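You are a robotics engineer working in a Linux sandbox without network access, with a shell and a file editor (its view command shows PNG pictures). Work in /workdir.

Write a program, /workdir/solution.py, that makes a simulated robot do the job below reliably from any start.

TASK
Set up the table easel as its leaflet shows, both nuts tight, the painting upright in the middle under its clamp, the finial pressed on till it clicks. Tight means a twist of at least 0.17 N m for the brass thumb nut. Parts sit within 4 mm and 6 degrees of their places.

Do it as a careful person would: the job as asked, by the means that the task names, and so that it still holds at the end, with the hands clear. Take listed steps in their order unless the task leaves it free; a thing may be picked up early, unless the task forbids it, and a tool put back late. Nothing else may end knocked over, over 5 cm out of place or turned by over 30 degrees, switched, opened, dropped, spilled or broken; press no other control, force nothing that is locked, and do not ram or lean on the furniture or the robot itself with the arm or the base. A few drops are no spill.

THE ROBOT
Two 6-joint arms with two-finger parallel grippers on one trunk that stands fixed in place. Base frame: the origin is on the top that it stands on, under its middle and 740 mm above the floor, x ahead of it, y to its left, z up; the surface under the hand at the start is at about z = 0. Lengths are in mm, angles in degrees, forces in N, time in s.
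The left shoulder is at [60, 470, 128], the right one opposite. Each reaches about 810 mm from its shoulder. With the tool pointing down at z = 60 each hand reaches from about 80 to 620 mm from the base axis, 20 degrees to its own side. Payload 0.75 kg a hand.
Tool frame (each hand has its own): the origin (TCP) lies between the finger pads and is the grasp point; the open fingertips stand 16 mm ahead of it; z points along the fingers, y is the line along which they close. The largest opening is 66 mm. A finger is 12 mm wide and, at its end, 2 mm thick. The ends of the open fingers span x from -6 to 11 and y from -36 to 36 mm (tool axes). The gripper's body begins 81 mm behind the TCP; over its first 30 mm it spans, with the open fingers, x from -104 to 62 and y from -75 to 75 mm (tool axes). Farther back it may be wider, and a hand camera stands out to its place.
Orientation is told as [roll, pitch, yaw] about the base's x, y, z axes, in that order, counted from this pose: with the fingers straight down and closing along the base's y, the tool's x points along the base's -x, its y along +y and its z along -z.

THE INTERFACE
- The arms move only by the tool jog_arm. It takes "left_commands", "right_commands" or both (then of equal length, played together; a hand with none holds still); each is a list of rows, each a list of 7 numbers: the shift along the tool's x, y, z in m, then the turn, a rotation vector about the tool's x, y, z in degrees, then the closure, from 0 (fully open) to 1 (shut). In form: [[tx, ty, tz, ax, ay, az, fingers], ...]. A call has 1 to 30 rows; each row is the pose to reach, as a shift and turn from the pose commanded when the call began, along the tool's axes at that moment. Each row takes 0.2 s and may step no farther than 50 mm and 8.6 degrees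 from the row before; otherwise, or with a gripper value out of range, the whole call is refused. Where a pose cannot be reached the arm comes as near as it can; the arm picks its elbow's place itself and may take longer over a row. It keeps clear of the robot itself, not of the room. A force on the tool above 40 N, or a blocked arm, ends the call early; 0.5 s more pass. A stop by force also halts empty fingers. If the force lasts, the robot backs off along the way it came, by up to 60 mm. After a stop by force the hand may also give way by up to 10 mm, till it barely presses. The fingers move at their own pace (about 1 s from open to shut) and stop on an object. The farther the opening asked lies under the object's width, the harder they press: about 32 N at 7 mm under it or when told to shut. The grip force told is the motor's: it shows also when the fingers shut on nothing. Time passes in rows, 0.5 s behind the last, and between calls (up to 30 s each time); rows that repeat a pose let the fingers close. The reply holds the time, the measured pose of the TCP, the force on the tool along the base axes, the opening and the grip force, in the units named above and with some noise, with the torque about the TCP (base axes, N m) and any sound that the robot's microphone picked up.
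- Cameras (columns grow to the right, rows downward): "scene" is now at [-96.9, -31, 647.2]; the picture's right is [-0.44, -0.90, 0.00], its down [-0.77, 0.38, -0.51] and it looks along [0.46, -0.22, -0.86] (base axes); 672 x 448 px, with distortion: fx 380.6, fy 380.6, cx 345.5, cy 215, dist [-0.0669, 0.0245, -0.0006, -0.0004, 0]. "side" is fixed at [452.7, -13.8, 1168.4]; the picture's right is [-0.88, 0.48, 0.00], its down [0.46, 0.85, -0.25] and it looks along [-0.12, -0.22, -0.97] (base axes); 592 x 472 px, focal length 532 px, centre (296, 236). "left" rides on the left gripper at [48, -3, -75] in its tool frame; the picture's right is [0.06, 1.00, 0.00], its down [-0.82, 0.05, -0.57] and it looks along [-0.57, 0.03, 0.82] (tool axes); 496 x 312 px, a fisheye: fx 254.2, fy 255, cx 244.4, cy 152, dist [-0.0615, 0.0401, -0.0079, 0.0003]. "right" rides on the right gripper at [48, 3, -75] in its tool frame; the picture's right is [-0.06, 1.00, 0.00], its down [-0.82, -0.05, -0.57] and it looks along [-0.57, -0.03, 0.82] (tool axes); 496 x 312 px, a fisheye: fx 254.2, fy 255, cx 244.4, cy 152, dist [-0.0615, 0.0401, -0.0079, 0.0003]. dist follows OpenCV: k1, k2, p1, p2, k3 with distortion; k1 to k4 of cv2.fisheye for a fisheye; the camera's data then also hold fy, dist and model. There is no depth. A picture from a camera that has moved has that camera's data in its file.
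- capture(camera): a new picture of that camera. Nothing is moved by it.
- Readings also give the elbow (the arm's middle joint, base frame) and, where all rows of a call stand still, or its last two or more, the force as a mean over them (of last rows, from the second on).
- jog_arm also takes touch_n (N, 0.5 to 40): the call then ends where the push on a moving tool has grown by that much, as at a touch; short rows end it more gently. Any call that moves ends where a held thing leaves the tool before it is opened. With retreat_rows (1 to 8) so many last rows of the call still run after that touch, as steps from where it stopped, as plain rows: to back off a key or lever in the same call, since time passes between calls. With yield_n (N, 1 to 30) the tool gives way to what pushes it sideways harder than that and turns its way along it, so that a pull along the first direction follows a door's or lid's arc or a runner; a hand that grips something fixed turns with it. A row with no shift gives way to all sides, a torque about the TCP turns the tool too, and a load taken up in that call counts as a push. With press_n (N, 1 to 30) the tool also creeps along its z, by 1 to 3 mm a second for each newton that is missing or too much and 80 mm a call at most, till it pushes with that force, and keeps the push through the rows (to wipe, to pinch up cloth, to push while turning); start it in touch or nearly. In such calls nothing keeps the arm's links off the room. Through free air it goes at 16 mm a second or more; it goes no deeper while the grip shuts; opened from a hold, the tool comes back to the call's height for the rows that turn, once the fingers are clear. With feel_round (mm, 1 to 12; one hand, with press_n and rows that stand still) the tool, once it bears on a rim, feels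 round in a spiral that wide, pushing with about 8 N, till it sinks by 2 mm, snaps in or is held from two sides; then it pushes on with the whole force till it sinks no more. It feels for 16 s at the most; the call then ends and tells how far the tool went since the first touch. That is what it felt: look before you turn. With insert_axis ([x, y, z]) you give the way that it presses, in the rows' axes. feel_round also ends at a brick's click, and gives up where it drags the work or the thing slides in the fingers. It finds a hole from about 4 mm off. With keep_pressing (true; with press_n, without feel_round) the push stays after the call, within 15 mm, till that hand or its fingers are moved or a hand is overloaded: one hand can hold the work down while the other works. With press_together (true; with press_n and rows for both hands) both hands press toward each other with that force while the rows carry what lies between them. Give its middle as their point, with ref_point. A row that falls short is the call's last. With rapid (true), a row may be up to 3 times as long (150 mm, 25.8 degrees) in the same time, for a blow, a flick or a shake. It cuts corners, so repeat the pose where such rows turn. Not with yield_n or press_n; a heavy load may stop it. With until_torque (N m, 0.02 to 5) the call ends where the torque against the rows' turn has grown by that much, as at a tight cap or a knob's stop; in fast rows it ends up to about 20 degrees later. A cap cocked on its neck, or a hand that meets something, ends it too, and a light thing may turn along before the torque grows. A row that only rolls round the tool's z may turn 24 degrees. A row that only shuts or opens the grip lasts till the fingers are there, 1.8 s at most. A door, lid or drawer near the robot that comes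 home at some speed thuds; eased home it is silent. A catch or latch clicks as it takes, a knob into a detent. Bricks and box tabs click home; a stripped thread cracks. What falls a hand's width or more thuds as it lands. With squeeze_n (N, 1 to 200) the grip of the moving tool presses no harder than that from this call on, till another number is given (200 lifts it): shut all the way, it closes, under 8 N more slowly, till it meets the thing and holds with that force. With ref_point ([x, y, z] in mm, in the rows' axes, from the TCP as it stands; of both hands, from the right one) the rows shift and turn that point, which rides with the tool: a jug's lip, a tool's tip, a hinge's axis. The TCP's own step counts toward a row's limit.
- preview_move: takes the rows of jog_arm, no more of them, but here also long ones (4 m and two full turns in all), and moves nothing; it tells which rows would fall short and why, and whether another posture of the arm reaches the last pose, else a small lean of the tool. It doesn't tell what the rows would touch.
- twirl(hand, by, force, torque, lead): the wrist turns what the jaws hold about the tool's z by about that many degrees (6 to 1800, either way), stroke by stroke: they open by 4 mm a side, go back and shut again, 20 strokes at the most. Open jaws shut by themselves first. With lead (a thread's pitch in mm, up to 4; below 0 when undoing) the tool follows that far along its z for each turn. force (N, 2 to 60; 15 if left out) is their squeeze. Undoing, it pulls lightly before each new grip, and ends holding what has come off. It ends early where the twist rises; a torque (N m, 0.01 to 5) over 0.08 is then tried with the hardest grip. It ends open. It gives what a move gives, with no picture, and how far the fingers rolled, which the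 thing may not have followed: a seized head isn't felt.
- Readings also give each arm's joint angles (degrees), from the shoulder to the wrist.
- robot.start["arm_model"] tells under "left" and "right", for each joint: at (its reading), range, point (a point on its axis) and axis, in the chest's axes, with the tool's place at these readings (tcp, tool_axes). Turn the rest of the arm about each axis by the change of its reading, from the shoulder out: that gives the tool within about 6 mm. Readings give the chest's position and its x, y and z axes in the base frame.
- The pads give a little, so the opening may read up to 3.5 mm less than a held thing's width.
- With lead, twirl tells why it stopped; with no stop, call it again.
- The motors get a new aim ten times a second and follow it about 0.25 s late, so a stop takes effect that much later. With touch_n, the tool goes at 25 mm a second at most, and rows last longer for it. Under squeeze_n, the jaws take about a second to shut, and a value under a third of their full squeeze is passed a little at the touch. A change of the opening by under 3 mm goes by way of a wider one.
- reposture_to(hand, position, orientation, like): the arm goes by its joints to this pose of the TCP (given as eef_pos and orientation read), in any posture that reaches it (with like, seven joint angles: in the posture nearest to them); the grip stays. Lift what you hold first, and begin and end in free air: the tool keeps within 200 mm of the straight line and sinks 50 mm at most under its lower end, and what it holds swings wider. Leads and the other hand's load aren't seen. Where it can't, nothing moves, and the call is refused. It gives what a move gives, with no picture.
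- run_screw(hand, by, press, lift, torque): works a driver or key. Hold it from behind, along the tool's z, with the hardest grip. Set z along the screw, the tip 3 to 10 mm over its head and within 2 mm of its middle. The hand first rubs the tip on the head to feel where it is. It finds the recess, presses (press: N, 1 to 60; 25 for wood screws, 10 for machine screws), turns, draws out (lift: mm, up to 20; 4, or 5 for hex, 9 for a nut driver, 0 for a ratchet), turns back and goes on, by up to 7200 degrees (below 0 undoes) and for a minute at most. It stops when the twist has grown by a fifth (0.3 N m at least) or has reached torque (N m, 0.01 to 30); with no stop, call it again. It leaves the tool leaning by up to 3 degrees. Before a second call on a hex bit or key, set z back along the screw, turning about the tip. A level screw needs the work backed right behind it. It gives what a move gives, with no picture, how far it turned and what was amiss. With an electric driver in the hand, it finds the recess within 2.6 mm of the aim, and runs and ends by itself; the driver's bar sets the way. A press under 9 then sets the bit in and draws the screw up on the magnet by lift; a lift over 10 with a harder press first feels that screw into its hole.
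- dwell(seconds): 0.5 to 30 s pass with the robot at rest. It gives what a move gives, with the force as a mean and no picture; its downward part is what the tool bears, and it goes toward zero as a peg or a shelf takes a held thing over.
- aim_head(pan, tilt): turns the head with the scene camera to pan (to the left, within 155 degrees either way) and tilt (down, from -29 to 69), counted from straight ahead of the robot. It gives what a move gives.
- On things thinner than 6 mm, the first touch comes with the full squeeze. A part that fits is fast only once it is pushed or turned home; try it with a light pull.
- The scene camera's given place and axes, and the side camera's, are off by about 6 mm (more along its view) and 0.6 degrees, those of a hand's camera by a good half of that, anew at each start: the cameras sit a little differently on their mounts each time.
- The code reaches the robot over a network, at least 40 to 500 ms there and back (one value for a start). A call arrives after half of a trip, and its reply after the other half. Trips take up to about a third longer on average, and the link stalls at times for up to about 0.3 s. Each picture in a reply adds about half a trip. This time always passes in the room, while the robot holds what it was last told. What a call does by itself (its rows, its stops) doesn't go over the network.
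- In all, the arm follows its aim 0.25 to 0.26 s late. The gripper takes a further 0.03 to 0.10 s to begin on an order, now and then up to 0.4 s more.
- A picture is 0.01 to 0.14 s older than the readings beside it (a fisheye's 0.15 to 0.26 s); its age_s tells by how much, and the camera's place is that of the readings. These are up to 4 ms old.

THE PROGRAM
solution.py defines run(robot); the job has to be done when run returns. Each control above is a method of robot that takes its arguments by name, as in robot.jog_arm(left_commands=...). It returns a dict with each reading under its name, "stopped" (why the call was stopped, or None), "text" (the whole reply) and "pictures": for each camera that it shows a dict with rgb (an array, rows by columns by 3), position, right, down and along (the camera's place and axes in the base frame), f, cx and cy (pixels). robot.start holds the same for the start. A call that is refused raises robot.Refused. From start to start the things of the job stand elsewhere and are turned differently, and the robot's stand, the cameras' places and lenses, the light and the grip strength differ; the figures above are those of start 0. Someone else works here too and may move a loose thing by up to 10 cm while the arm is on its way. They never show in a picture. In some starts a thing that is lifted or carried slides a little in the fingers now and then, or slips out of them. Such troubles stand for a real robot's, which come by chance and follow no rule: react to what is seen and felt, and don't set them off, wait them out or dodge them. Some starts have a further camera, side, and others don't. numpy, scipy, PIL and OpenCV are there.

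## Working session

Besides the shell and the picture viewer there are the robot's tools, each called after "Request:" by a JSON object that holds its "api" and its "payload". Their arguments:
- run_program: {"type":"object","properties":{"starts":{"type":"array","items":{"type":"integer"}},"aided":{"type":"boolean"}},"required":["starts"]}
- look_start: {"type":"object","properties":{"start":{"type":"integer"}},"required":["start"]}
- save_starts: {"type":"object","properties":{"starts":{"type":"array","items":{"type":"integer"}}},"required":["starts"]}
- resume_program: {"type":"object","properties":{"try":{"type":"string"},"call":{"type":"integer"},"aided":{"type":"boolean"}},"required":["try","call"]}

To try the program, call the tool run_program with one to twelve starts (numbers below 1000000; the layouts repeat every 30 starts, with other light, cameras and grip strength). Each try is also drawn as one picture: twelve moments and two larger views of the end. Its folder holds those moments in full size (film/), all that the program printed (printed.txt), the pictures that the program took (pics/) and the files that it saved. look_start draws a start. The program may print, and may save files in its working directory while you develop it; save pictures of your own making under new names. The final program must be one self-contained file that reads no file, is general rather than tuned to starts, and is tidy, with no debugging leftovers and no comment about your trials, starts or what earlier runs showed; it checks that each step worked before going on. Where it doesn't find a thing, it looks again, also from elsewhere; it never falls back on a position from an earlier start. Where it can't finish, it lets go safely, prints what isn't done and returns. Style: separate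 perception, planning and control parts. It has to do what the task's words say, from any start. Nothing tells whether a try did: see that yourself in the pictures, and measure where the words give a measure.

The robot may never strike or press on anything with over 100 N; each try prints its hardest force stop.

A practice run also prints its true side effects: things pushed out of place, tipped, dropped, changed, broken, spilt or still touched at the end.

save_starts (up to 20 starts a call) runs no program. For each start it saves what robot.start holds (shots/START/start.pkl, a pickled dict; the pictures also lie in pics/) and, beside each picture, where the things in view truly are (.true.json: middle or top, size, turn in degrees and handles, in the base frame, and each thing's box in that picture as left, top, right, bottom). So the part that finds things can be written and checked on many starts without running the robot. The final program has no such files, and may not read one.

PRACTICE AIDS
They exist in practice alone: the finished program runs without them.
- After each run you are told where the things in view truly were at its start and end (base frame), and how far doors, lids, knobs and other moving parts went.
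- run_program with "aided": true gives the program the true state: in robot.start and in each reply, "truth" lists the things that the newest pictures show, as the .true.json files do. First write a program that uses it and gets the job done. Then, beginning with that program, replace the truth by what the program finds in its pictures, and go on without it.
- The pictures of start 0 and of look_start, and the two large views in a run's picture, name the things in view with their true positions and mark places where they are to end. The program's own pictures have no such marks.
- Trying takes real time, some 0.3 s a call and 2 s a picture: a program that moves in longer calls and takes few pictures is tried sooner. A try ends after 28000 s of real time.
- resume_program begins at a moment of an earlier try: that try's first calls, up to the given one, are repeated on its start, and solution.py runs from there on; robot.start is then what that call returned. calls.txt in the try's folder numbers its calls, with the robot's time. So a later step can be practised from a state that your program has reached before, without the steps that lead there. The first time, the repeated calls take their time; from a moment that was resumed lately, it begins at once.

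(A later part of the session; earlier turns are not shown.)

```bash
cd /workdir && cat src/p50_arm.py src/p55_scout.py
```

```text
# ----------------------------------------------------------------------------
# Control: one arm, led in joint space against its sag and friction
# ----------------------------------------------------------------------------
class Setback(Exception):
    """Something didn't go as planned; the step may be tried anew."""


class Interrupted(Setback):
    """A move was ended by the robot itself: a force, a block, or a held thing that left the fingers."""


class Arm:
    """Joint angles and poses are the true ones here: the readings with the calibrated offsets added."""

    ROWS_PER_CALL = 30

    def __init__(self, robot, side):
        self.robot, self.side = robot, side
        self.offsets, self.mount, self.is_calibrated = np.zeros(6), NOMINAL_MOUNT[side], False
        self.trim, self.guard_error = np.zeros((2, 6)), -1.0
        self.closure, self.heard = 0.0, ""
        self.held = self.in_hand = self.as_taken = self.width = self.last_view = None
        self.read(robot.start)
        self.lose_aim()

    @property
    def joints(self):
        return self.reading + self.offsets

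    @property
    def tool(self):
        return tool_at(self.side, self.joints)

    @property
    def load(self):
        """The bulk of the fingers and of what they hold, in the tool's axes."""
        held = [self.held.kind.shape.bulk.at(self.in_hand)] if self.held else []
        return Bulk.joined([fingers_bulk(self.opening), *held])

    @property
    def bulk(self):
        return Bulk.joined(arm_bulks(self.side, self.joints, self.load))

    @property
    def has_hold(self):
        """Whether the shut fingers stand as far apart as the part that they are to hold is wide."""
        return -4.5 < self.opening - self.width < 2

    @property
    def has_clicked(self):
        return "snap" in self.heard or "click" in self.heard

    def read(self, reply):
        """Takes up a reply; the joint angles are sharpened with the finer readings of the tool's pose."""
        self.reply = reply
        self.heard += " ".join(line for line in reply["text"].splitlines() if line.startswith("heard"))
        angles = np.delete(reply[self.side + "_joint angles"], 2) * JOINT_SIGNS[self.side]
        rotation = Rotation.from_euler("xyz", reply[self.side + "_orientation"], degrees=True).as_matrix()
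        told = pose(reply[self.side + "_eef_pos"], rotation @ POINTING_DOWN[:3, :3])
        rates = joint_rates(self.side, angles)
        miss = difference(told, tool_at(self.side, angles))
        self.reading = angles + np.linalg.solve(rates.T @ rates + 1.5 * np.eye(6), rates.T @ miss)
        self.opening = float(reply[self.side + "_opening"])
        self.twist = -np.dot(reply[self.side + "_wrist_torque"], told[:3, 2])
        if self.held:
            self.held.frame = self.tool @ self.in_hand

    def hold(self, thing, in_hand):
        self.held, self.in_hand, self.as_taken = thing, in_hand, in_hand

    def lose_aim(self):
        """Notes that the pose which the robot counts as commanded is known only roughly."""
        self.aim, self.knows_aim = tool_at(self.side, self.reading), False

    def regain_aim(self):
        """In free air, tells the robot anew to stand where it stands."""
        if not self.knows_aim:
            aim = self.aim_for(self.joints, np.zeros(6))
            angles = Rotation.from_matrix(aim[:3, :3] @ POINTING_DOWN[:3, :3].T).as_euler("xyz", degrees=True)
            like = np.insert(self.reading * JOINT_SIGNS[self.side], 2, 0)
            with contextlib.suppress(self.robot.Refused):
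                self.read(self.robot.reposture_to(hand=self.side, position=aim[:3, 3].tolist(),
                                                  orientation=angles.tolist(), like=like.tolist()))
                self.aim, self.knows_aim = aim, True

    def commands(self, aims):
        twists = [to_twist(inverse(self.aim) @ aim) for aim in aims]
        return {self.side + "_commands": [[*map(float, twist[:3] / 1000), *map(float, twist[3:]), self.closure]
                                          for twist in twists]}

    def may_reach(self, *tools):
        """Whether the robot would let the tool go through poses nearby."""
        aims = [self.aim_for(joints_for(self.side, tool), np.zeros(6)) for tool in tools]
        return "fall short" not in self.robot.preview_move(**self.commands(aims))["text"]

    def shun(self, tool):
        """Takes up that the robot didn't let the tool go to a pose, maybe for being too near the pedestal."""
        gap = guard_gap(self.side, tool_at(self.side, joints_for(self.side, tool) - self.offsets))
        if gap < self.guard_error + 15:
            self.guard_error = min(gap - 1, self.guard_error + 5)

    def jog(self, aims, **options):
        """Plays poses as the robot reckons them."""
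        for first in range(0, len(aims), self.ROWS_PER_CALL):
            part = aims[first:first + self.ROWS_PER_CALL]
            self.read(self.robot.jog_arm(**self.commands(part), **options))
            self.aim = part[-1]
            if self.reply["stopped"]:
                self.lose_aim()
                raise Interrupted(self.reply["stopped"])

    def aim_for(self, joints, heading):
        sag, friction = sag_and_friction(self.side, joints)
        trim = self.trim[0] * (1 - heading) / 2 + self.trim[1] * (1 + heading) / 2
        return tool_at(self.side, joints - self.offsets - sag + friction * heading + trim)

    def follow(self, path, is_free=True):
        """Leads the joints through the path, a row for each; in free air it learns from where they end."""
        heading, aims = np.zeros(6), []
        for before, joints in zip([self.joints, *path], path):
            heading = np.clip(heading + (joints - before) / 0.12, -1, 1)
            aims.append(self.aim_for(joints, heading))
        aims.append(self.aim_for(path[-1], 0.4 * heading))
        self.jog(within_row_limits(self.aim, aims))
        if is_free and self.knows_aim:
            miss = np.clip(path[-1] - self.joints, -0.5, 0.5)
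            self.trim += 0.5 * miss * np.array([np.maximum(-heading, 0.3), np.maximum(heading, 0.3)])

    def move(self, *tools, pace=12.0, is_free=True):
        """Goes through the poses on straight lines, by pace mm a row."""
        path = []
        for start, end in zip([self.tool, *tools], tools):
            step = difference(end, start)
            count = int(max(np.linalg.norm(step[:3]), 4 * np.linalg.norm(step[3:])) / pace) + 1
            path += [joints_for(self.side, blend(start, end, (i + 1) / count)) for i in range(count)]
        if any(joints is None for joints in path):
            raise Setback("a move leads out of reach")
        self.follow(path, is_free)

    def travel(self, route, pace=40.0):
        """Goes through postures, starting and ending gently."""
        marks = np.r_[0, np.cumsum([sweep(self.side, a, b) + 1e-3 for a, b in zip(route, route[1:])])]
        count = int(marks[-1] / pace) + 3
        speeds = np.minimum(np.minimum(np.arange(count), np.arange(count)[::-1]) + 1, 3)
        stations = np.union1d(marks[-1] * np.cumsum(speeds)[:-1] / speeds.sum(), marks[1:])
        self.follow(list(np.array([np.interp(stations, marks, joint) for joint in np.transpose(route)]).T))

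    def miss(self, frame, in_hand=np.eye(4)):
        """By how much something that rides in the hand is off a frame, along that frame's axes."""
        return to_twist(inverse(frame) @ self.tool @ in_hand)

    def settle(self, frame, in_hand=np.eye(4), tolerance=0.4, pace=12.0):
        """Brings something that rides in the hand to a frame, closely so across that frame's z."""
        for _ in range(6):
            self.move(frame @ inverse(in_hand), pace=pace)
            miss = self.miss(frame, in_hand)
            if np.hypot(*miss[:2]) < tolerance and abs(miss[2]) < 1 + tolerance:
                break

    def push(self, line, height, mouth=np.eye(4), pace=1.7):
        """Moves a frame on the held part to a height on a line's z, where it may meet something; tells where it got to."""
        self.move(line @ shift(z=height) @ inverse(self.in_hand @ mouth), pace=pace, is_free=False)
        return self.miss(line, self.in_hand @ mouth)

    def roll(self, angle, **options):
        """Turns the wrist alone."""
        count = int(abs(angle) / 23) + 1
        self.jog([self.aim @ spin(Z, angle * (i + 1) / count) for i in range(count)], **options)

    def set_opening(self, opening):
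        """The fingers go there during the next move."""
        self.closure = float(np.clip(1 - opening / FULL_OPENING, 0, 1))

    def open_to(self, opening):
        self.set_opening(opening)
        self.jog([self.aim] * 2)

    def look(self):
        view = View(self.robot.capture(camera=self.side)["pictures"][self.side], self.tool @ self.mount, POSE_NOISE * 2,
                    finger_blockers(self.mount, self.opening))
        self.last_view = view
        return view


def within_row_limits(start, aims):
    """The poses, with others put between where a step is more than a row may take."""
    result = []
    for before, aim in zip([start, *aims], aims):
        step = difference(aim, before)
        count = int(max(np.linalg.norm(step[:3]) / 46, np.linalg.norm(step[3:]) / 8)) + 1
        result += [blend(before, aim, (i + 1) / count) for i in range(count)]
    return result
# ----------------------------------------------------------------------------
# Control: moving through free air, and looking
# ----------------------------------------------------------------------------
LOOK_SPOTS = [np.array([x, y, 0.0]) for y in (-470, -330, -100, 80) for x in (330, 450, 200)]


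class Scout:
    """Leads the two arms about the room, and keeps the knowledge of the room up to date."""

    def __init__(self, robot):
        self.robot = robot
        self.arms = {side: Arm(robot, side) for side in SIDES}
        self.arm = self.arms["right"]
        self.room, self.head_error = Room(), np.zeros(3)
        self.easel = self.room.easel

    def go(self, arm, joints, slack=0.0):
        if joints is None:
            raise Setback("a pose is out of reach")
        arm.regain_aim()
        route = Planner(arm, self.room, slack=slack).route(joints)
        if route is None:
            raise Setback("no free way was found")
        arm.travel(route)
        if np.abs(arm.joints - joints).max() > 2.5:
            arm.lose_aim()
            raise Setback("the arm fell short")

    def park(self, arm):
        if np.abs(arm.joints - PARKED).max() > 3:
            self.go(arm, PARKED)

    def use(self, side):
        """Makes an arm ready for work, with the other one out of its way."""
        arm = self.arms[side]
        self.park(next(other for other in self.arms.values() if other is not arm))
        self.arm = arm
        if not arm.is_calibrated:
            self.calibrate(arm)
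        return arm

    def raise_arms(self):
        """Takes the arms up from where they start, before anything is known of the room."""
        for arm in self.arms.values():
            arm.regain_aim()
            rises = (arm.joints + (0, -shoulder, -elbow, 0, shoulder + elbow, 0)
                     for shoulder, elbow in np.linspace((0, 0), (30, 20), 16))
            raised = min(rises, key=lambda joints: abs(tool_at(arm.side, joints)[2, 3] - 310))
            arm.travel([arm.joints, np.clip(raised, *JOINT_RANGES.T), PARKED])

    def survey(self):
        """Finds the kit: first from the head, then more closely with a hand's camera."""
        for finder in self.head_views():
            if self.room.furnish(finder):
                self.room.wall = find_side_wall(finder)
                self.room.search(finder)
                return self.look_round([step.kind for step in STEPS])
        raise Setback("the base, the rack, the painting or the leaflet wasn't found")

    def head_views(self):
        """Pictures of the table from the head, in one turn of it after the other, with the arms out of the way."""
        for arm in self.arms.values():
            self.park(arm)
        for pan, tilt in ((-28, 58), (-12, 62), (-42, 54)):
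            self.robot.aim_head(pan=pan, tilt=tilt)
            view = View(self.robot.capture(camera="scene")["pictures"]["scene"])
            view.pose = moved(view.pose, self.head_error)
            finder = Finder(view, Bulk.joined([OTHER_KIT, *(arm.bulk for arm in self.arms.values())]))
            finder.add(*self.room.things)
            yield finder

    def calibrate(self, arm):
        """Looks at the base from the postures in which the arm is least sure of its camera."""
        base, is_first = self.easel["base"], not any(other.is_calibrated for other in self.arms.values())
        calibration = Calibration(arm.side, base.frame, (12, 12, 2) if is_first else (0.7, 0.7, 0.15))
        postures = Planner(arm, self.room, slack=15).viewpoints(apply(base.frame, 20 * Z), (270, 330))

        def worth(joints):
            doubt = np.linalg.slogdet(calibration.expected(joints - arm.offsets)[1])[1]
            return doubt - sweep(arm.side, arm.joints, joints) / 250 - strain(joints)

        arm.set_opening(FULL_OPENING)
        for _ in range(min(14, len(postures))):
            self.go(arm, postures.pop(int(np.argmax([worth(joints) for joints in postures]))), slack=12)
            if calibration.add(arm.look(), arm.reading, self.room.others(base)):
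                arm.offsets, arm.mount, frame = calibration.unpacked(calibration.state)
                if is_first:
                    self.head_error += self.room.shift_all(frame[:3, 3] - base.frame[:3, 3])
                    base.frame, base.is_rough = frame, False
            if len(calibration.sightings) >= 6 and calibration.fingers:
                arm.is_calibrated = True
                return
        raise Setback("the base wasn't seen well enough to calibrate the %s arm" % arm.side)

    def look_down(self, arm, spot, may_lie=False):
        """Looks at a spot from above, measures what is in doubt there and notes missing parts."""
        if not arm.held:
            arm.set_opening(FULL_OPENING)
        joints = Planner(arm, self.room).overlook(spot)
        if joints is not None:
            self.go(arm, joints)
            finder = Finder(arm.look(), OTHER_KIT)
            self.room.measure_wall(finder.view)
            self.room.refresh(finder)
            finder.add(*self.room.things)
            self.room.search(finder, may_lie)

    def look_round(self, kinds, may_lie=False):
        """Looks down on all that is in doubt, and further while parts of some kinds are missing."""
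        arm, spots = self.use("right"), list(LOOK_SPOTS)
        while spots:
            rough = [thing.frame[:3, 3] for thing in self.room.things if thing.is_rough and thing.holder is None]
            worths = [sum(np.exp(-np.linalg.norm(place - spot) ** 3 / 150 ** 3) for place in rough) for spot in spots]
            if max(worths) < 0.6 and not set(kinds) & set(self.room.missing()):
                return
            self.look_down(arm, spots.pop(int(np.argmax(worths))), may_lie)

    def look_for(self, kind, place):
        """Looks anew at what stands round a place; while a part of the kind is missing, also from elsewhere."""
        self.room.doubt(place, 100)
        for aside in ((0, 0), (70, 70), (-70, -70), (70, -70), (-70, 70)):
            self.look_down(self.arm, np.r_[place[:2] + aside, 0], may_lie=True)
            if kind not in self.room.missing():
                return
        for finder in self.head_views():
            self.room.search(finder, may_lie=True)
            if kind not in self.room.missing():
                break
        self.look_round([kind], may_lie=True)

    def sight(self, arm, thing, is_near=False):
        """Measures a part before it is gripped. One that has a holder is given up only when it is missed again."""
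        if not self.room.confirm(Finder(arm.look()), thing, is_near):
            if thing.holder is None or thing.is_missed:
                self.room.forget(thing)
            thing.is_missed = thing.is_rough = True
            raise Setback("the %s isn't where it was seen" % thing.kind.name)
        thing.is_missed = False

    def inspect(self, arm, thing):
        """Looks at a part on the easel from aside; tells how high over its seat it is."""
        arm.set_opening(FULL_OPENING)
        thing.frame = seat_for(thing.step, self.easel)
        for joints in Planner(arm, self.room).inspections(thing, self.easel)[:4]:
            self.go(arm, joints)
            view = arm.look()
            shows_base = self.room.measure_base(view, NUDGED)
            seat = seat_for(thing.step, self.easel)
            fit = locate(view, thing.kind, seat, STUCK, self.room.others(thing), 6, rides_along=shows_base)
            if fit.share > 0.5 and fit.count > 20:
                thing.frame = fit.frame
                return apply(inverse(seat), fit.frame[:3, 3])[2]
        self.room.forget(thing)
        raise Setback("the %s isn't seen on the easel" % thing.step.name)
```

```bash
cd /workdir && cat src/p60_fitter.py src/p70_job.py
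```

```text
# ----------------------------------------------------------------------------
# Control: picking parts up and fitting them
# ----------------------------------------------------------------------------
SEARCH_SPIRAL = [0.42 * np.sqrt(max(count - 1, 0)) * np.array([np.cos(2.4 * count), np.sin(2.4 * count)]) for count in range(24)]
RUB, STROKE = 5.0, (-160, 135)
TIGHT, TIGHT_ENOUGH = 0.22, 0.28
"""Twists (N m) as they are read: the least that a nut has to stand, and the one at which the turning ends."""


class Fitter(Scout):
    """Handles the parts with the arm in use; place is where the part in question was last."""

    def __init__(self, robot):
        super().__init__(robot)
        self.place = np.zeros(3)

    def fetch(self, step):
        """Gets a part for the step into a hand; on the way, it or another one may have to be put aside."""
        sighted = None
        for _ in range(12):
            plan = choose_work(self.arms, self.room, step)
            if plan is NO_PLAN:
                raise Setback("no grasp was found")
            arm, self.place = self.use(plan.side), plan.thing.frame[:3, 3]
            if sighted != (arm, plan.thing):
                arm.set_opening(plan.opening)
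                self.go(arm, Planner(arm, self.room, plan.thing).first_look(plan))
                self.sight(arm, plan.thing)
                sighted = arm, plan.thing
                continue
            above = self.grip(arm, plan)
            arm.move(moved(arm.tool, 8 * Z), pace=4, is_free=False)
            arm.move(above, pace=8)
            if plan.spot is None:
                return
            self.set_down(arm, plan.spot)
            sighted = None
        raise Setback("no grasp was found")

    def grip(self, arm, plan):
        """Takes hold of a part; tells the pose above it that the hand came from."""
        thing, in_part = plan.thing, inverse(plan.thing.frame) @ plan.tool
        thing.failed_picks.append(plan.tool)
        arm.set_opening(plan.opening)
        self.go(arm, posture(arm.side, clear_above(thing, plan.tool)))
        self.sight(arm, thing, is_near=True)
        tool = thing.frame @ in_part
        above = clear_above(thing, tool)
        if not arm.may_reach(above, tool):
            arm.shun(tool)
            raise Setback("the robot keeps its hand off the %s" % thing.kind.name)
        arm.move(above, moved(tool, 5 * unit(above[:3, 3] - tool[:3, 3])), pace=9)
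        if np.linalg.norm(arm.miss(tool)[:3]) < 10:
            arm.settle(tool, tolerance=0.9, pace=4)
        if np.linalg.norm(arm.miss(tool)[:3]) > 4:
            arm.shun(tool)
            arm.move(above, is_free=False)
            raise Setback("the fingers didn't get down to the %s" % thing.kind.name)
        in_hand, arm.width = inverse(arm.tool) @ thing.frame, plan.grasp.width
        arm.open_to(0)
        if not arm.has_hold:
            arm.open_to(plan.opening)
            arm.move(above)
            raise Setback("the fingers didn't close on the %s" % thing.kind.name)
        thing.failed_picks.clear()
        thing.holder = thing.step and thing.holder
        arm.hold(thing, shift(y=-apply(in_hand @ in_part, PINCH)[1]) @ in_hand)
        return above

    def let_go(self, arm, clear=HOVER):
        """Opens the fingers and draws them off along the part's z, by so much at least."""
        thing, arm.held = arm.held, None
        start, up = arm.tool, thing.frame[:3, 2]
        arm.set_opening(opening_for(arm.width, RELEASE_PLAY))
        arm.follow([arm.joints] * 3, is_free=False)
        arm.move(moved(start, up * max(clear, clear_height(thing.kind, arm.in_hand))), pace=9)

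    def set_down(self, arm, spot):
        """Stands the held part on the table, or in a hole of the rack."""
        thing, step = arm.held, on_table(arm.held.kind, spot)
        like, _ = self.seating(arm, step, spot)
        self.go(arm, posture(arm.side, spot @ shift(z=step.entry + HOVER) @ like @ inverse(arm.in_hand)))
        with contextlib.suppress(Setback):
            self.measure_held(arm, arm.look())
        arm.settle(spot @ shift(z=step.entry + 8) @ like, arm.in_hand, tolerance=0.8)
        if not self.slide(arm, step, spot @ like, -1.5):
            raise Setback("the %s doesn't come down on the table" % thing.kind.name)
        self.let_go(arm)
        thing.frame = lying(*thing.frame[:2, 3], yaw_of(thing.frame), spot[2, 3])
        thing.holder = self.room.of_kind(RACK)[0] if step.entry else None

    def measure_held(self, arm, view):
        """Finds how the part really sits in the fingers: about as it was taken, or else it has slipped."""
        firm, slipped = (locate(view, arm.held.kind, arm.tool @ in_hand, carried(doubt, pose(-PINCH) @ in_hand),
                                [thing for thing in self.easel.values() if thing is not arm.held], tries, rides_along=True)
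                         for in_hand, doubt, tries in ((arm.as_taken, GRIP, 2), (arm.in_hand, SLIP, 6)))
        has_slipped = slipped.evidence > firm.evidence + 0.2 * slipped.count + 3
        fit = slipped if has_slipped else firm
        if fit.share < 0.45:
            raise Setback("the %s wasn't seen in the fingers" % arm.held.kind.name)
        arm.held.frame, arm.in_hand = fit.frame, inverse(arm.tool) @ fit.frame
        if has_slipped:
            arm.as_taken = arm.in_hand

    def measure(self, arm, step, doubt):
        """Measures the held part, the base and the parts that guide the held one in one picture."""
        view = arm.look()
        self.measure_held(arm, view)
        shows_base = self.room.measure_base(view, STEADY) or self.easel["base"].is_rough and self.room.measure_base(view, NUDGED)
        if self.easel["base"].is_rough:
            raise Setback("the easel isn't where it was seen")
        for guide in (self.easel[name] for name, _ in step.gates if name != "base"):
            fit = locate(view, guide.kind, guide.frame, doubt, self.room.others(guide), rides_along=shows_base)
            if fit.share > 0.6 and fit.count > 12:
                guide.frame = fit.frame

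    def seating(self, arm, step, seat, is_near=False):
        for slack in (0, -3):
            choice = Planner(arm, self.room, slack=slack).seating(step, seat, arm.in_hand, arm.width, arm.tool if is_near else None)
            if choice.label is not None:
                return choice.label
        raise Setback("the %s can't be seated as it is held" % step.name)

    def bring(self, arm, step):
        """Takes the held part to just above where it goes on; tells the step for its turn, and the height to let go at."""
        seat = seat_for(step, self.easel)
        like, release = self.seating(arm, step, seat)
        self.go(arm, Planner(arm, self.room).lookout(step, seat @ like, self.easel))
        self.measure(arm, step, PLAY)
        seat = seat_for(step, self.easel)
        like, release = self.seating(arm, step, seat, is_near=True)
        arm.move(*(seat @ shift(z=height) @ like @ inverse(arm.in_hand) for height in (step.entry + HOVER, step.entry + 7)), pace=10)
        return step._replace(place=step.place @ like), release

    def peck(self, arm, step, index, line):
        """Pushes the held part lightly at a gate; tells how far aside of the line it went in, None if it didn't."""
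        below, inside = (mouth_frame(step, index, height) for height in (PECK_BELOW, PECK_INSIDE))
        if arm.push(line, PECK_BELOW, below)[2] > -1.8:
            return None
        arm.push(line, PECK_INSIDE, inside)
        self.measure_held(arm, arm.look())
        miss = arm.miss(line, arm.in_hand @ inside)
        return miss[:2] if miss[2] < -3.5 else None

    def rub(self, arm, step, pressed):
        """From a pose of the tool in which the held part bears on a post, draws it to and fro in a zigzag: the post
        follows only as far as its play goes. Tells whether the step has such a post."""
        if not any(self.easel[name].kind is POST for name, _ in step.gates):
            return False
        base = self.easel["base"].frame
        upright = step.place[0, 3] - (inverse(base) @ pressed @ arm.in_hand)[0, 3]
        ways = np.interp(np.arange(1, 19), (0, 5, 14, 18), (0, upright + RUB, upright - RUB, 0))
        arm.move(*(moved(pressed, base[:3, :3] @ BEAM[:3, :3] @ (way, (-1) ** (count // 2), 0)) for count, way in enumerate(ways)),
                 pressed, pace=5, is_free=False)
        return True

    def pass_gate(self, arm, step, index):
        """Feels the held part into a close fit; tells how far aside of the gate it went in."""
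        above, below = (mouth_frame(step, index, height) for height in (PECK_ABOVE, PECK_BELOW))
        for aside in SEARCH_SPIRAL:
            line = gate_frame(step, index, self.easel) @ shift(*aside)
            arm.settle(line @ shift(z=PECK_ABOVE), arm.in_hand @ above, tolerance=0.6, pace=5)
            miss = self.peck(arm, step, index, line)
            if miss is None and self.rub(arm, step, line @ shift(z=PECK_BELOW) @ inverse(arm.in_hand @ below)):
                miss = self.peck(arm, step, index, line)
            if miss is not None:
                return aside + miss / 2
            arm.push(line, PECK_ABOVE + 1, above, pace=4)
            self.measure(arm, step, PLAY / 9)
        raise Setback("the %s doesn't go in" % step.name)

    def slide(self, arm, step, line, bottom):
        """Slides the held part down a line's z to a height; where it binds, it is rubbed on, or else lifted and tried
        a little aside. Tells whether it got there."""
        for count, aside in enumerate(SEARCH_SPIRAL[1:7]):
            if count:
                arm.push(line, arm.miss(line, arm.in_hand)[2] + 3)
                self.measure_held(arm, arm.look())
            height = aim = arm.miss(line, arm.in_hand)[2]
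            while height < aim + 3.5 and aim > bottom:
                aim = max(min(height, aim) - 9, bottom)
                height = arm.push(line @ shift(*aside), aim, pace=3)[2]
                if height > max(aim + 3.5, bottom + 4.5):
                    aim = height - 4.5
                    if self.rub(arm, step, line @ shift(*aside, aim) @ inverse(arm.in_hand)):
                        height = arm.miss(line, arm.in_hand)[2]
            if height < bottom + 4.5:
                return True
        return False

    def pass_gates(self, arm, step):
        """Takes the held part through its gates; tells the line along which it has gone in."""
        aside = np.zeros(2)
        for index, (_, point) in enumerate(step.gates):
            seat, height = seat_for(step, self.easel), apply(inverse(step.place), point)[2]
            if arm.miss(seat, arm.in_hand)[2] > height + 15 and not self.slide(arm, step, seat @ shift(*aside), height + 8):
                raise Setback("the %s binds on its way down" % step.name)
            aside = self.pass_gate(arm, step, index) / len(step.gates)
        return seat_for(step, self.easel) @ shift(*aside)

    def lower(self, arm, step, line, release):
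        """Takes the held part, which is through its gates, down to the height to let go at or as far as it goes."""
        self.slide(arm, step, line @ step.snug, release or -2.5)
        self.measure_held(arm, arm.look())
        miss = arm.miss(line, arm.in_hand)
        deepest_gate = min(apply(inverse(step.place), point)[2] for _, point in step.gates)
        if np.hypot(*miss[:2]) > 9 or miss[2] > deepest_gate - 2.5 or np.hypot(*miss[3:5]) > 8:
            raise Setback("the %s has slid in the fingers instead of going in" % step.name)

    def press_on(self, arm, line):
        """Pushes the held finial down its dowel, a little harder each time, till it clicks."""
        for height in (1, -2, -4, -6, -8, -10):
            if not arm.has_clicked:
                arm.push(line, height)
        if not arm.has_clicked:
            raise Setback("the finial doesn't click")

    def regrip(self, arm, nut):
        """Lets go of a nut on its stud, winds the wrist back and takes the nut anew."""
        arm.held = None
        arm.open_to(opening_for(arm.width, RELEASE_PLAY))
        arm.roll(STROKE[0] - arm.joints[5])
        fit = locate(arm.look(), NUT, nut.frame, spreads(1.5, 1.5, 1.5, 1, 1, 0.1), self.room.others(nut))
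        seat = seat_for(nut.step, self.easel)
        if fit.share < 0.4 or np.hypot(*apply(inverse(seat), fit.frame[:3, 3])[:2]) > 7:
            raise Setback("the nut has left its stud")
        nut.frame = pose(fit.frame[:3, 3], seat)
        upright = turn(np.degrees(np.cross(arm.tool[:3, 2], -seat[:3, 2]))) @ arm.tool[:3, :3]
        arm.settle(pose(apply(nut.frame, 21 * Z), upright), tolerance=0.6, pace=4)
        arm.open_to(0)
        arm.hold(nut, inverse(arm.tool) @ nut.frame)

    def tighten(self, arm):
        """Turns a nut that has begun to bear a little further; tells whether it stood against a firm twist."""
        twists = []
        while len(twists) < 10 and sum(twist > TIGHT_ENOUGH for twist in twists) < 2:
            arm.roll(3)
            twists.append(arm.twist)
        arm.roll(-2)
        return sorted(twists)[-2] > TIGHT

    def screw_on(self, arm):
        """Runs the held nut down its stud, stroke by stroke, till it is tight."""
        nut = arm.held
        for _ in range(20):
            try:
                arm.roll(STROKE[1] - arm.joints[5], until_torque=0.15)
            except Interrupted:
                if arm.has_hold and self.tighten(arm):
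                    return
            self.regrip(arm, nut)
        raise Setback("the nut doesn't come tight")

    def fasten(self, arm, line):
        """Presses the finial on, or screws a nut tight if the wrist can turn it about its own axis."""
        thing = arm.held
        if thing.kind is FINIAL:
            self.press_on(arm, line)
            thing.is_fast = True
        elif thing.kind is NUT and np.hypot(*apply(arm.in_hand, 10 * Z)[:2]) < 2 and angle_between(arm.in_hand[:3, 2], -Z) < 6:
            self.screw_on(arm)
            thing.is_fast = True

    def put_on(self, arm, step):
        """Fits the held part to the easel, and lets go of it."""
        thing, arm.heard = arm.held, ""
        step, release = self.bring(arm, step)
        line = self.pass_gates(arm, step)
        if step.kind not in FASTENERS:
            self.lower(arm, step, line, release)
        self.room.attach(thing, step)
        self.fasten(arm, line)
        self.let_go(arm, step.entry + HOVER - release)

    def reseat(self, arm, thing):
        """Takes a part on the easel anew, and brings it the rest of its way."""
        step, seat = thing.step, seat_for(thing.step, self.easel)
        plan = Planner(arm, self.room, thing, play=RELEASE_PLAY).transfer(thing, step, seat, 0 if thing.kind is NUT else SURE_GRASP)
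        if plan is NO_PLAN:
            raise Setback("no grasp was found")
        self.grip(arm, plan)
        like, release = self.seating(arm, step, seat, is_near=True)
        if step.kind not in FASTENERS:
            self.slide(arm, step, seat @ like @ step.snug, release or -2.5)
        self.fasten(arm, seat @ like)
        self.let_go(arm)
# ----------------------------------------------------------------------------
# Control: the job, step by step, and what is done after a setback
# ----------------------------------------------------------------------------
ATTEMPTS, SEATED = 8, 2.8


class Job(Fitter):
    def __init__(self, robot):
        super().__init__(robot)
        self.done, self.retried = [], None

    def persist(self, action, remedy=None):
        """Carries out an action, after each setback anew with a remedy before it; tells whether it succeeded."""
        for attempt in range(ATTEMPTS):
            try:
                if attempt and remedy:
                    remedy()
                action()
                return True
            except (Setback, self.robot.Refused, ArithmeticError, ValueError) as setback:
                self.report(setback)
        return False

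    def report(self, setback):
        print("Setback: %s" % setback)

    def mount(self, step):
        """Puts a step's part on the easel, unless it is there, and sees that it sits as it should."""
        if step.name not in self.easel:
            if not self.arm.held:
                self.fetch(step)
            self.put_on(self.arm, step)
        thing = self.easel[step.name]
        self.place = thing.frame[:3, 3]
        for _ in range(3):
            if self.inspect(self.arm, thing) < SEATED and thing.is_fast:
                thing.frame = seat_for(thing.step, self.easel)
                self.done.append(step.name)
                return
            self.reseat(self.arm, thing)
        raise Setback("the %s doesn't come down to its seat" % step.name)

    def check_hold(self, step):
        """Lets go of a part that is on the easel, and notes where one was lost that has left the fingers."""
        arm, thing = self.arm, self.arm.held
        arm.open_to(0)
        if thing.step:
            self.let_go(arm)
        elif not arm.has_hold:
            arm.held, self.place = None, thing.frame[:3, 3]
            off_seat = apply(inverse(seat_for(step, self.easel)), self.place)
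            if thing.kind is step.kind and np.hypot(*off_seat[:2]) < 10 and off_seat[2] < step.entry + 10:
                self.room.attach(thing, step)
            else:
                self.room.things.remove(thing)

    def withdraw(self, step):
        """Draws the hand up into free air; at the easel, the way that the step's part goes in."""
        arm = self.arm
        is_at_easel = arm.load.at(arm.tool).gap(Bulk.joined(thing.bulk for thing in self.easel.values())) < 8
        up = seat_for(step, self.easel)[:3, 2] if is_at_easel else Z
        for _ in range(14):
            load = arm.load.at(arm.tool)
            if min(load.gap(Planner(arm, self.room).obstacles), load.lowest()) > 8:
                return
            arm.move(moved(arm.tool, 14 * up), pace=4, is_free=False)

    def put_aside(self):
        """Sets the held part down wherever that is easiest."""
        arm, planner = self.arm, Planner(self.arm, self.room)
        spots = spots_for(planner, self.room, arm.held)
        self.set_down(arm, min(spots, key=lambda spot: planner.seating(on_table(arm.held.kind, spot), spot, arm.in_hand, arm.width).cost))

    def recover(self, step):
        """Gets to a known state after a setback. A part that is still held gets one more try before it is taken anew."""
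        arm, base = self.arm, self.easel["base"]
        if arm.held:
            self.check_hold(step)
        self.withdraw(step)
        if base.is_rough:
            self.look_down(arm, base.frame[:3, 3])
        if arm.held and arm.held.kind is step.kind and arm.held is not self.retried:
            self.retried = arm.held
        elif arm.held:
            self.retried = None
            self.put_aside()
        elif step.name not in self.easel:
            self.look_for(step.kind, self.place)

    def build(self):
        """Goes through the leaflet's steps, as long as each part gets onto the easel."""
        self.raise_arms()
        if self.persist(self.survey):
            for step in STEPS:
                self.persist(functools.partial(self.mount, step), functools.partial(self.recover, step))
                if step.name not in self.easel:
                    self.persist(functools.partial(self.give_up, step))
                    return

    def give_up(self, step):
        """Leaves the hand in use empty and in free air."""
        if self.arm.held:
            self.check_hold(step)
        self.withdraw(step)
        if self.arm.held:
            self.put_aside()

    def clear_hands(self):
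        for arm in self.arms.values():
            self.park(arm)


def run(robot):
    job = Job(robot)
    job.build()
    job.persist(job.clear_hands)
    undone = [step.name for step in STEPS if step.name not in job.done]
    print("Not done: " + ", ".join(undone) if undone else "The easel is set up.")
```

```bash
cd /workdir && cat dev/wrap.py dev/mk0.sh dev/mkm.sh dev/lib.py dev/t_plan.py dev/sm.py; ls dev
```

```text
"""Development harness: logging, overlays, checkpoints."""
import lib as L, pickle, time, os, traceback, numpy as np, cv2
from lib import *
class Proxy:
    def __init__(s,robot,n=0): s.r,s.n,s.start,s.t,s.truth=robot,n,robot.start,robot.start.get('t',0),robot.start.get('truth')
    step=None
    def __getattr__(s,name):
        f=getattr(s.r,name)
        if name=='Refused': return f
        def call(**k):
            s.n+=1; r=f(**k); s.t=r.get('t',s.t); s.last=r
            if r.get('pictures'): s.pic=list(r['pictures'].values())[0]
            if r.get('truth') and r.get('pictures'): s.truth=r['truth']
            extra=[l for l in r['text'].split('\n') if l.strip() and not any(l.startswith(w) for w in ('t:','left_','right_','chest','head pan')) and 'joints allow' not in l]
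            if extra and name not in('capture','aim_head','preview_move'): log('   reply',name,' / '.join(extra)[:400])
            return r
        return call
MISS=True; P=None; FILE=None
def log(*a):
    global FILE
    if FILE is None: FILE=open('log.txt','w')
    print('[%d %.0fs]'%(P.n,P.t),*[np.round(x,1) if isinstance(x,np.ndarray) else round(float(x),2) if isinstance(x,(float,np.floating)) else x for x in a],file=FILE,flush=True)
def kindof(shape): return next((k.name for k in vars(L).values() if isinstance(k,Kind) and k.shape is shape),'fingers')
VIEWS=[]; FITS=[]; JOGS=[]; LOOKS=[]; KINDS={id(k):n for n,k in vars(L).items() if isinstance(k,Kind)}
def flush():
    while VIEWS:
        n,v,items=VIEWS.pop(0)
        im=cv2.resize((255*(v.rgb[:,:,::-1]/255)**.8).astype(np.uint8),None,fx=2,fy=2,interpolation=cv2.INTER_CUBIC)
        for i,(sh,fr,bl) in enumerate(items):
            Q,_,_=visible_edges(v,sh,fr,bl)
            if len(Q):
                for u in (v.project(apply(fr,Q))+.5)*2-.5: cv2.circle(im,(int(u[0]*16),int(u[1]*16)),13,[(255,0,0),(0,0,255),(0,200,0),(255,0,255),(255,255,0)][i%5],-1,cv2.LINE_AA,4)
        cv2.imwrite('dbg_%03d.jpg'%n,im[::-1,::-1] if v.fisheye else im,[cv2.IMWRITE_JPEG_QUALITY,92])
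def install():
    s0=L.search_shape
    def search(view,shape,guess,cov,blockers=(),tries=3,**k):
        f=s0(view,shape,guess,cov,blockers,tries,**k)
        if getattr(L,'QUIET',False): return f
        if not VIEWS or VIEWS[-1][1] is not view: flush(); VIEWS.append((P.n,view,[]))
        FITS.append(dict(n=P.n,pic=P.pic,pose=view.pose,kind=kindof(shape),guess=guess,cov=cov,fit=tuple(f),blockers=[(kindof(a) if a not in FINGERS else FINGERS.index(a),b) for a,b in blockers]))
        VIEWS[-1][2].append((shape,f.frame,blockers))
        if shape is not OPEN_FINGERS: log('   fit',kindof(shape),'%.2f/%d'%(f.share,f.count),to_twist(inverse(guess)@f.frame))
        return f
    L.search_shape=search
    def traced(cls,name,show):
        f=getattr(cls,name)
        def g(self,*a,**k):
            r=f(self,*a,**k); show(self,r,*a,**k); return r
        setattr(cls,name,g)
    cw=L.choose_work
    def choose_work(arms,room,st):
        r=cw(arms,room,st)
        if r.thing: log(' work',r.thing.kind.name,r.thing.frame[:3,3].round(),r.side,'cost',r.cost,'tilt',round(np.degrees(np.arctan2(r.grasp.tool[2,0],-r.grasp.tool[2,2]))),'w',r.grasp.width,'open',r.opening,'relay %s'%r.spot[:3,3].round() if r.spot is not None else '')
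        return r
    L.choose_work=choose_work
    def report(j,e):
        log('SETBACK',e)
        if not isinstance(e,Setback): log(traceback.format_exc()[-700:])
    Job.report=report
    m0_=Job.mount
    def mount(j,st):
        i=[s.name for s in STEPS].index(st.name)
        if getattr(P,'step',None)!=i: P.step=i; save(j,i); log('STEP',i,st.name)
        m0_(j,st)
    Job.mount=mount
    traced(Scout,'survey',lambda j,r:log('missing',[k.name for k in j.room.missing()],'rough',[t.kind.name for t in j.room.things if t.is_rough and not t.holder],'wall',j.room.wall[1,3].round(),j.room.wall_margin))
    fi=Finder.__init__
    def finit(f,view,hiding=Bulk()):
        fi(f,view,hiding); LOOKS.append(dict(n=P.n,pic=P.pic,pose=view.pose,doubt=view.doubt,blockers=[(FINGERS.index(a),b) for a,b in view.blockers],hiding=(hiding.frames,hiding.halves),things=[(KINDS[id(t.kind)],t.frame,t.is_rough) for t in P.job.room.things]))
    Finder.__init__=finit
    ff=Finder.find
    def find(f,kind,*a):
        L.QUIET=True; r=ff(f,kind,*a); L.QUIET=False
        if r.frame is not None:
            log('  find',kind.name,r.merit,r.frame[:3,3].round(),round(yaw_of(r.frame)),'up',r.frame[2,:3])
            if not VIEWS or VIEWS[-1][1] is not f.view: flush(); VIEWS.append((P.n,f.view,[]))
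            VIEWS[-1][2].append((kind.shape,f.to_camera@r.frame,[]))
        return r
    Finder.find=find
    traced(Room,'confirm',lambda rm,r,f,th,*a,**k:log('  confirm',th.kind.name,r,'colour %.2f'%f.colour_share(th.kind,th.frame,rm.others(th)),th.frame[:2,3].round(),round(yaw_of(th.frame))))
    traced(Job,'calibrate',lambda j,r,arm:log(' calibrated',arm.offsets,to_twist(inverse(NOMINAL_MOUNT[arm.side])@arm.mount),j.easel['base'].frame[:3,3],yaw_of(j.easel['base'].frame)))
    traced(Job,'grip',lambda j,r,arm,plan:log(' picked',arm.opening,'q',arm.joints.round()))
    traced(Job,'bring',lambda j,r,arm,st:log(' brought; release',r[1],'q',arm.joints.round()))
    traced(Arm,'jog',lambda a,r,*x,**k:JOGS.append(dict(n=P.n,t=P.t,side=a.side,aim=a.aim,reading=a.reading,offsets=a.offsets,F=np.r_[a.reply[a.side+'_force'],a.reply[a.side+'_wrist_torque']],trim=a.trim.copy())))
    traced(Arm,'push',lambda a,r,line,h,*x,**k:MISS and (h<5 or abs(r[2]-h)>2.5) and log('     push',h,'->',r[:3],'F',np.array(a.reply[a.side+'_force']).round()))
    traced(Job,'rub',lambda j,r,arm,st,pr:r and log('     rub ->',arm.miss(pr@arm.in_hand,arm.in_hand)[:3],'F',np.array(arm.reply[arm.side+'_force']).round()))
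    traced(Job,'inspect',lambda j,r,*a:log(' SEATED',r))
    mh=Job.measure_held
    def measure_held(j,arm,view):
        t=arm.as_taken; mh(j,arm,view)
        if arm.as_taken is not t: log('   SLIPPED',to_twist(pose(-PINCH)@arm.as_taken@inverse(t)@pose(PINCH)))
    Job.measure_held=measure_held
    traced(Job,'regrip',lambda j,r,arm,nut:log('  regrip',apply(inverse(seat_for(nut.step,j.easel)),nut.frame[:3,3])))
    traced(Arm,'roll',lambda a,r,ang,**k:abs(ang)<5 and log('  twist %.2f'%a.twist,a.joints[5]))
    traced(Arm,'may_reach',lambda a,r,*x:r or log('  may not reach'))
    m0=Arm.miss
    def miss(self,frame,in_hand=np.eye(4)):
        r=m0(self,frame,in_hand)
        if self.held and MISS==2: log('     miss',r,'F',np.array(self.reply[self.side+'_force']).round(),self.opening)
        return r
    Arm.miss=miss
def save(job,i):
    class Pk(pickle.Pickler):
        def persistent_id(s,o):
            if o is P: return 'robot'
            if isinstance(o,Kind): return KINDS[id(o)]
    for a in job.arms.values(): a.heard=''
    with open('ck_%s.pkl'%i,'wb') as f: Pk(f).dump((P.n,job))
    log('== checkpoint',i)
def load(robot,path):
    global P
    P=Proxy(robot)
    class Up(pickle.Unpickler):
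        def persistent_load(s,n): return P if n=='robot' else getattr(L,n)
    P.n,job=Up(open(path,'rb')).load(); P.job=job
    return job
def begin(robot):
    global P
    P=Proxy(robot); P.job=Job(P); return P.job
def steps(job,a,b,only=None):
    try:
        if a<0: job.raise_arms(); job.persist(job.survey); a=0
        for i in only or range(a,b):
            st=STEPS[i]; job.persist(functools.partial(job.mount,st),functools.partial(job.recover,st))
            if st.name not in job.easel: job.persist(functools.partial(job.give_up,st)); break
        else: save(job,b)
        if b==15: job.persist(job.clear_hands)
        log('DONE',len(job.done))
    except Exception: log(traceback.format_exc()[-900:])
    finish()
def finish():
    pickle.dump(FITS,open('fits.pkl','wb')); pickle.dump(LOOKS,open('looks.pkl','wb')); pickle.dump(JOGS,open('jogs.pkl','wb')); flush(); print('cpu %.0f'%time.process_time())
def load_matching(robot,runs):
    import glob
    best=None
    for r in runs:
        for f in glob.glob(f'/workdir/runs/{r}/ck_*.pkl'):
            job=load(robot,f); d=sum(np.abs(np.array(a.reply[a.side+'_eef_pos'])-robot.start[a.side+'_eef_pos']).sum() for a in job.arms.values())
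            if best is None or d<best[0]: best=(d,f)
    job=load(robot,best[1]); job.next=int(best[1].split('ck_')[1][:-4]); log('loaded',*best); return job
#!/bin/bash
cat > /workdir/solution.py <<E
import sys; sys.path.insert(0,'/workdir/dev')
import wrap as W
from lib import *
def run(robot):
    W.install(); W.steps(W.begin(robot),-1,$1)
E
#!/bin/bash
# mkm.sh FROM TO RUN... : dev solution resuming from the checkpoint whose arm reading matches robot.start
F=$1; T=$2; shift 2
cat > /workdir/solution.py <<EOT
import sys; sys.path.insert(0,'/workdir/dev')
import wrap as W
from lib import *
def run(robot):
    W.install(); job=W.load_matching(robot,"$*".split()); W.steps(job,job.next,job.next+$T-$F)
EOT
for r in "$@"; do echo $r $(grep "checkpoint $F\$" /workdir/runs/$r/log.txt); done
import glob as _g, sys, os, pickle, json
sys.path.insert(0,'/workdir/dev')
for _f in sorted(_g.glob('/workdir/src/p*.py')): exec(compile(open(_f).read(),_f,'exec'))
import cam as C
from plot import plot, grid
np.set_printoptions(suppress=True,linewidth=200,precision=3)
def edge_rates6(v,fr,P,nm): return np.einsum('ni,nij->nj',nm,pixel_rates(v,fr,P))
def V(run,n,side='right'):
    d=_g.glob(f'/workdir/runs/{run}*')[0]
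    return View(C.loadpic(f'{d}/pics/{n:03d}_{side}.png'))
def overlay(view,items,k=2,box=None,blockers=(),flip=False,gamma=1.0,label=None):
    im=cv2.resize((255*(view.rgb[:,:,::-1]/255)**gamma).astype(np.uint8),None,fx=k,fy=k,interpolation=cv2.INTER_CUBIC)
    cols=[(255,0,0),(0,0,255),(0,160,0),(255,0,255),(0,255,255),(255,255,0)]
    for i,(sh,fr) in enumerate(items):
        P,T,_=visible_edges(view,sh,fr,list(blockers)+[it for j,it in enumerate(items) if j!=i])
        if len(P)==0: continue
        for u in (view.project(apply(fr,P))+0.5)*k-0.5: cv2.circle(im,(int(u[0]*16),int(u[1]*16)),14,cols[i%6],-1,cv2.LINE_AA,4)
    if box is not None:
        x,y,w,h=[int(v) for v in box]; x=int(np.clip(x,0,view.size[0]-w)); y=int(np.clip(y,0,view.size[1]-h)); im=im[y*k:(y+h)*k,x*k:(x+w)*k]
    im=np.ascontiguousarray(im[::-1,::-1] if flip else im)
    if label: cv2.putText(im,label,(4,16),0,0.55,(0,0,255),2)
    return im
def around(view,fr,p,w,h):
    u=view.project(apply(fr,p)); return (u[0]-w/2,u[1]-h/2,w,h)
def refine(make,par,obs,iters=4,reach=2.0,fixed=(),psig=3.0,verbose=True):
    """Joint fit of shape parameters and per-picture poses. obs: list of dict(view,frame,blockers,guess,cov)."""
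    names=[k for k in par if k not in fixed]; par=dict(par); p0=dict(par)
    for it in range(iters):
        sh=make(**par); alts=[make(**dict(par,**{k:par[k]+0.02})) for k in names]
        n=len(names); H=np.eye(n)/psig**2; g=np.array([p0[k]-par[k] for k in names])/psig**2
        for o in obs:
            f=fit_shape(o['view'],sh,o['guess'],o['cov'],o.get('blockers',()),o['frame'],reaches=(reach,reach,1.5)); o['frame']=fr=f.frame; o['fit']=f; v=o['view']
            P,T,_=visible_edges(v,sh,fr,o.get('blockers',()))
            if len(P)<8: continue
            px,nm=edge_pixels(v,fr,P,T); off,cl=find_edges(v,px,nm,reach); J=edge_rates6(v,fr,P,nm)
            from scipy.spatial import cKDTree
            eye=inverse(fr)[:3,3]; K=[]
            for a in alts:
                Q,TQ,_=a.edges(eye); d,i=cKDTree(np.c_[Q,2*abs(TQ)]).query(np.c_[P,2*abs(T)]); D=Q[i]-P; D-=T*(D*T).sum(1)[:,None]; D[np.linalg.norm(D,axis=1)>0.15]=0
                K.append(((v.project(apply(fr,P+D))-px)*nm).sum(1)/0.02)
            K=np.array(K).T; w=cl/(1+(off/(0.4*reach))**2)**2
            A=J.T@(J*w[:,None])+np.linalg.inv(o['cov']); B=K.T@(J*w[:,None])
            H+=K.T@(K*w[:,None])-B@np.linalg.solve(A,B.T); g+=K.T@(w*off)-B@np.linalg.solve(A,J.T@(w*off)-np.linalg.solve(o['cov'],to_twist(inverse(o['guess'])@fr)))
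        d=np.linalg.solve(H,g)
        for k,x in zip(names,d): par[k]+=x
    sd=np.sqrt(np.diag(np.linalg.inv(H)))
    if verbose: print('  '.join('%s=%.2f(%.2f)'%(k,par[k],s) for k,s in zip(names,sd)))
    return par
import sys,time; sys.path.insert(0,'/workdir/dev')
from lib import *
from truth import things_from_truth
class FA:
    def __init__(s,side,off): s.side,s.offsets,s.guard_error,s.held,s.joints=side,off,-1,None,PARKED; s.tool=tool_at(side,PARKED)
rng=np.random.default_rng(int(os.environ.get('SEED',0))); N=float(os.environ.get('NOISE',0))
for s in map(int,sys.argv[1:]) if len(sys.argv)>1 else range(30):
    room=Room(); room.things=things_from_truth(C.truth(s)); base=room.of_kind(BASE)[0]; base.step=BASE_STEP; room.easel['base']=base; out=[]; t0=time.time()
    room.wall,room.wall_margin=lying(250,-598 if s%30 in (10,13,14,16,17,23,24,28) else -645,0),8
    arms={k:FA(k,N*rng.normal(size=6)*[.5,.5,.5,2.5,2.5,2.5]) for k in SIDES}
    for st in STEPS:
        seat=seat_for(st,room.easel); th=None
        for _ in range(5):
            if not [t for t in room.of_kind(st.kind) if t.step is None]: out.append('?'); break
            p=choose_work(arms,room,st)
            if p.cost==np.inf: out.append('%s:NONE'%st.kind.name[:3]); th=[t for t in room.of_kind(st.kind) if t.step is None][0]; break
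            g=p.grasp.tool; tilt=np.degrees(np.arctan2(g[2,0],-g[2,2])); th=p.thing; narrow=p.opening<min(p.grasp.width+10,66)
            if p.cost>7 and (st.kind not in (COLLAR,LEDGE) or p.cost>10) or p.side=='left' or narrow or p.spot is not None or st.kind in (PAINTING,NUT) and tilt<-14:
                if not(st.kind is CLAMP and p.cost<11): out.append('%s%s%s%s:%.1f/%d'%(th.kind.name[:3],'(L)'*(p.side=='left'),'(R)'*(p.spot is not None),'(narrow)'*narrow,p.cost,round(tilt)))
            if p.spot is None: break
            th.frame=p.spot
        if th is None: th=Thing(st.kind,seat); room.things.append(th)
        th.frame=seat; room.attach(th,st)
    print(s,' '.join(out),'%.0fs'%(time.time()-t0),flush=True)
import sys,glob,re,itertools
for d in sorted(glob.glob(f'/workdir/runs/{sys.argv[1]}*')):
    try: L=open(d+'/log.txt').read().split('\n')
    except OSError: print(d,'no log'); continue
    ev=[]; work=''; step='prep'; pecks=0
    def close():
        if pecks>3: ev.append((f'{step}:pecks{pecks}',''))
    for l in L:
        m=re.match(r'\[(\d+) (\d+)s\] (.*)',l); n,t,x=m.groups() if m else ('','',l)
        if x.startswith('STEP'): close(); step=x.split()[1]; pecks=0
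        elif 'push -4.0' in x: pecks+=1
        elif 'SLIPPED' in x: ev.append((f'{step}:slip',n))
        elif 'SEATED' in x and float(x.split()[-1])>2.3: ev.append((f'{step}:high{x.split()[-1]}',''))
        elif ' work' in x: work=x
        elif ' picked' in x and ('relay' in work or 'left' in work): ev.append((f'{step}:'+'L'*('left' in work)+('R-'+work.split()[1])*('relay' in work),'')); work=''
        elif x.startswith('DONE'): ev.append((f'{x} {t}s',''))
        elif 'reply' in x:
            x=re.sub(r'stops so far[^/]*','',x)
            if re.search('stop|left the|short|thud|crack|out of reach',x) and 'twist' not in x and 'torque' not in x: ev.append((f'{step}:'+re.sub(r'\d+','#',x.split('reply')[1][8:50]),n))
        elif 'SETBACK' in x: ev.append((f'{step}:'+x[8:60].upper().replace('THE ',''),n))
        elif re.match(r'\w*(lib\.)?\w*(Setback|Error|Interrupted|Refused)',x): ev.append((f'{step}:END '+x[:80],''))
        elif x.startswith('missing') and not(x.startswith("missing [] rough []") and x.endswith(' 8.0')): ev.append((x.replace("'",'').replace('missing [] ','').replace('rough [] ',''),''))
    close()
    seen={}
    for k,n in ev: seen.setdefault(k,[]).append(n)
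    print(d.split('start')[-1],'; '.join(k+('@'+v[0] if v[0] else '')+(f'x{len(v)}' if len(v)>1 else '') for k,v in seen.items()))
__pycache__
cam.py
dm.py
dx.py
errdata.pkl
errfit0.py
errfit1.py
errfit2.py
errfit3.py
fing.pkl
fing0.py
fing1.py
fit_b.py
fit_c.py
fit_d.py
fr.py
fr2.py
fr3.py
gt.py
jq.py
kin.py
lg.sh
lib.py
lk.py
ls.sh
mk.sh
mk0.sh
mkm.sh
mos.py
mot.py
plot.py
rf.py
sm.py
surv.py
t_blind.py
t_col.py
t_dim.py
t_fin.py
t_find.py
t_guard.py
t_held.py
t_nut.py
t_ped.py
t_plan.py
t_search.py
t_self.py
t_wall.py
t_why.py
tab.py
tab2.py
top.py
truth.py
why.py
wrap.py
zoom.py
```

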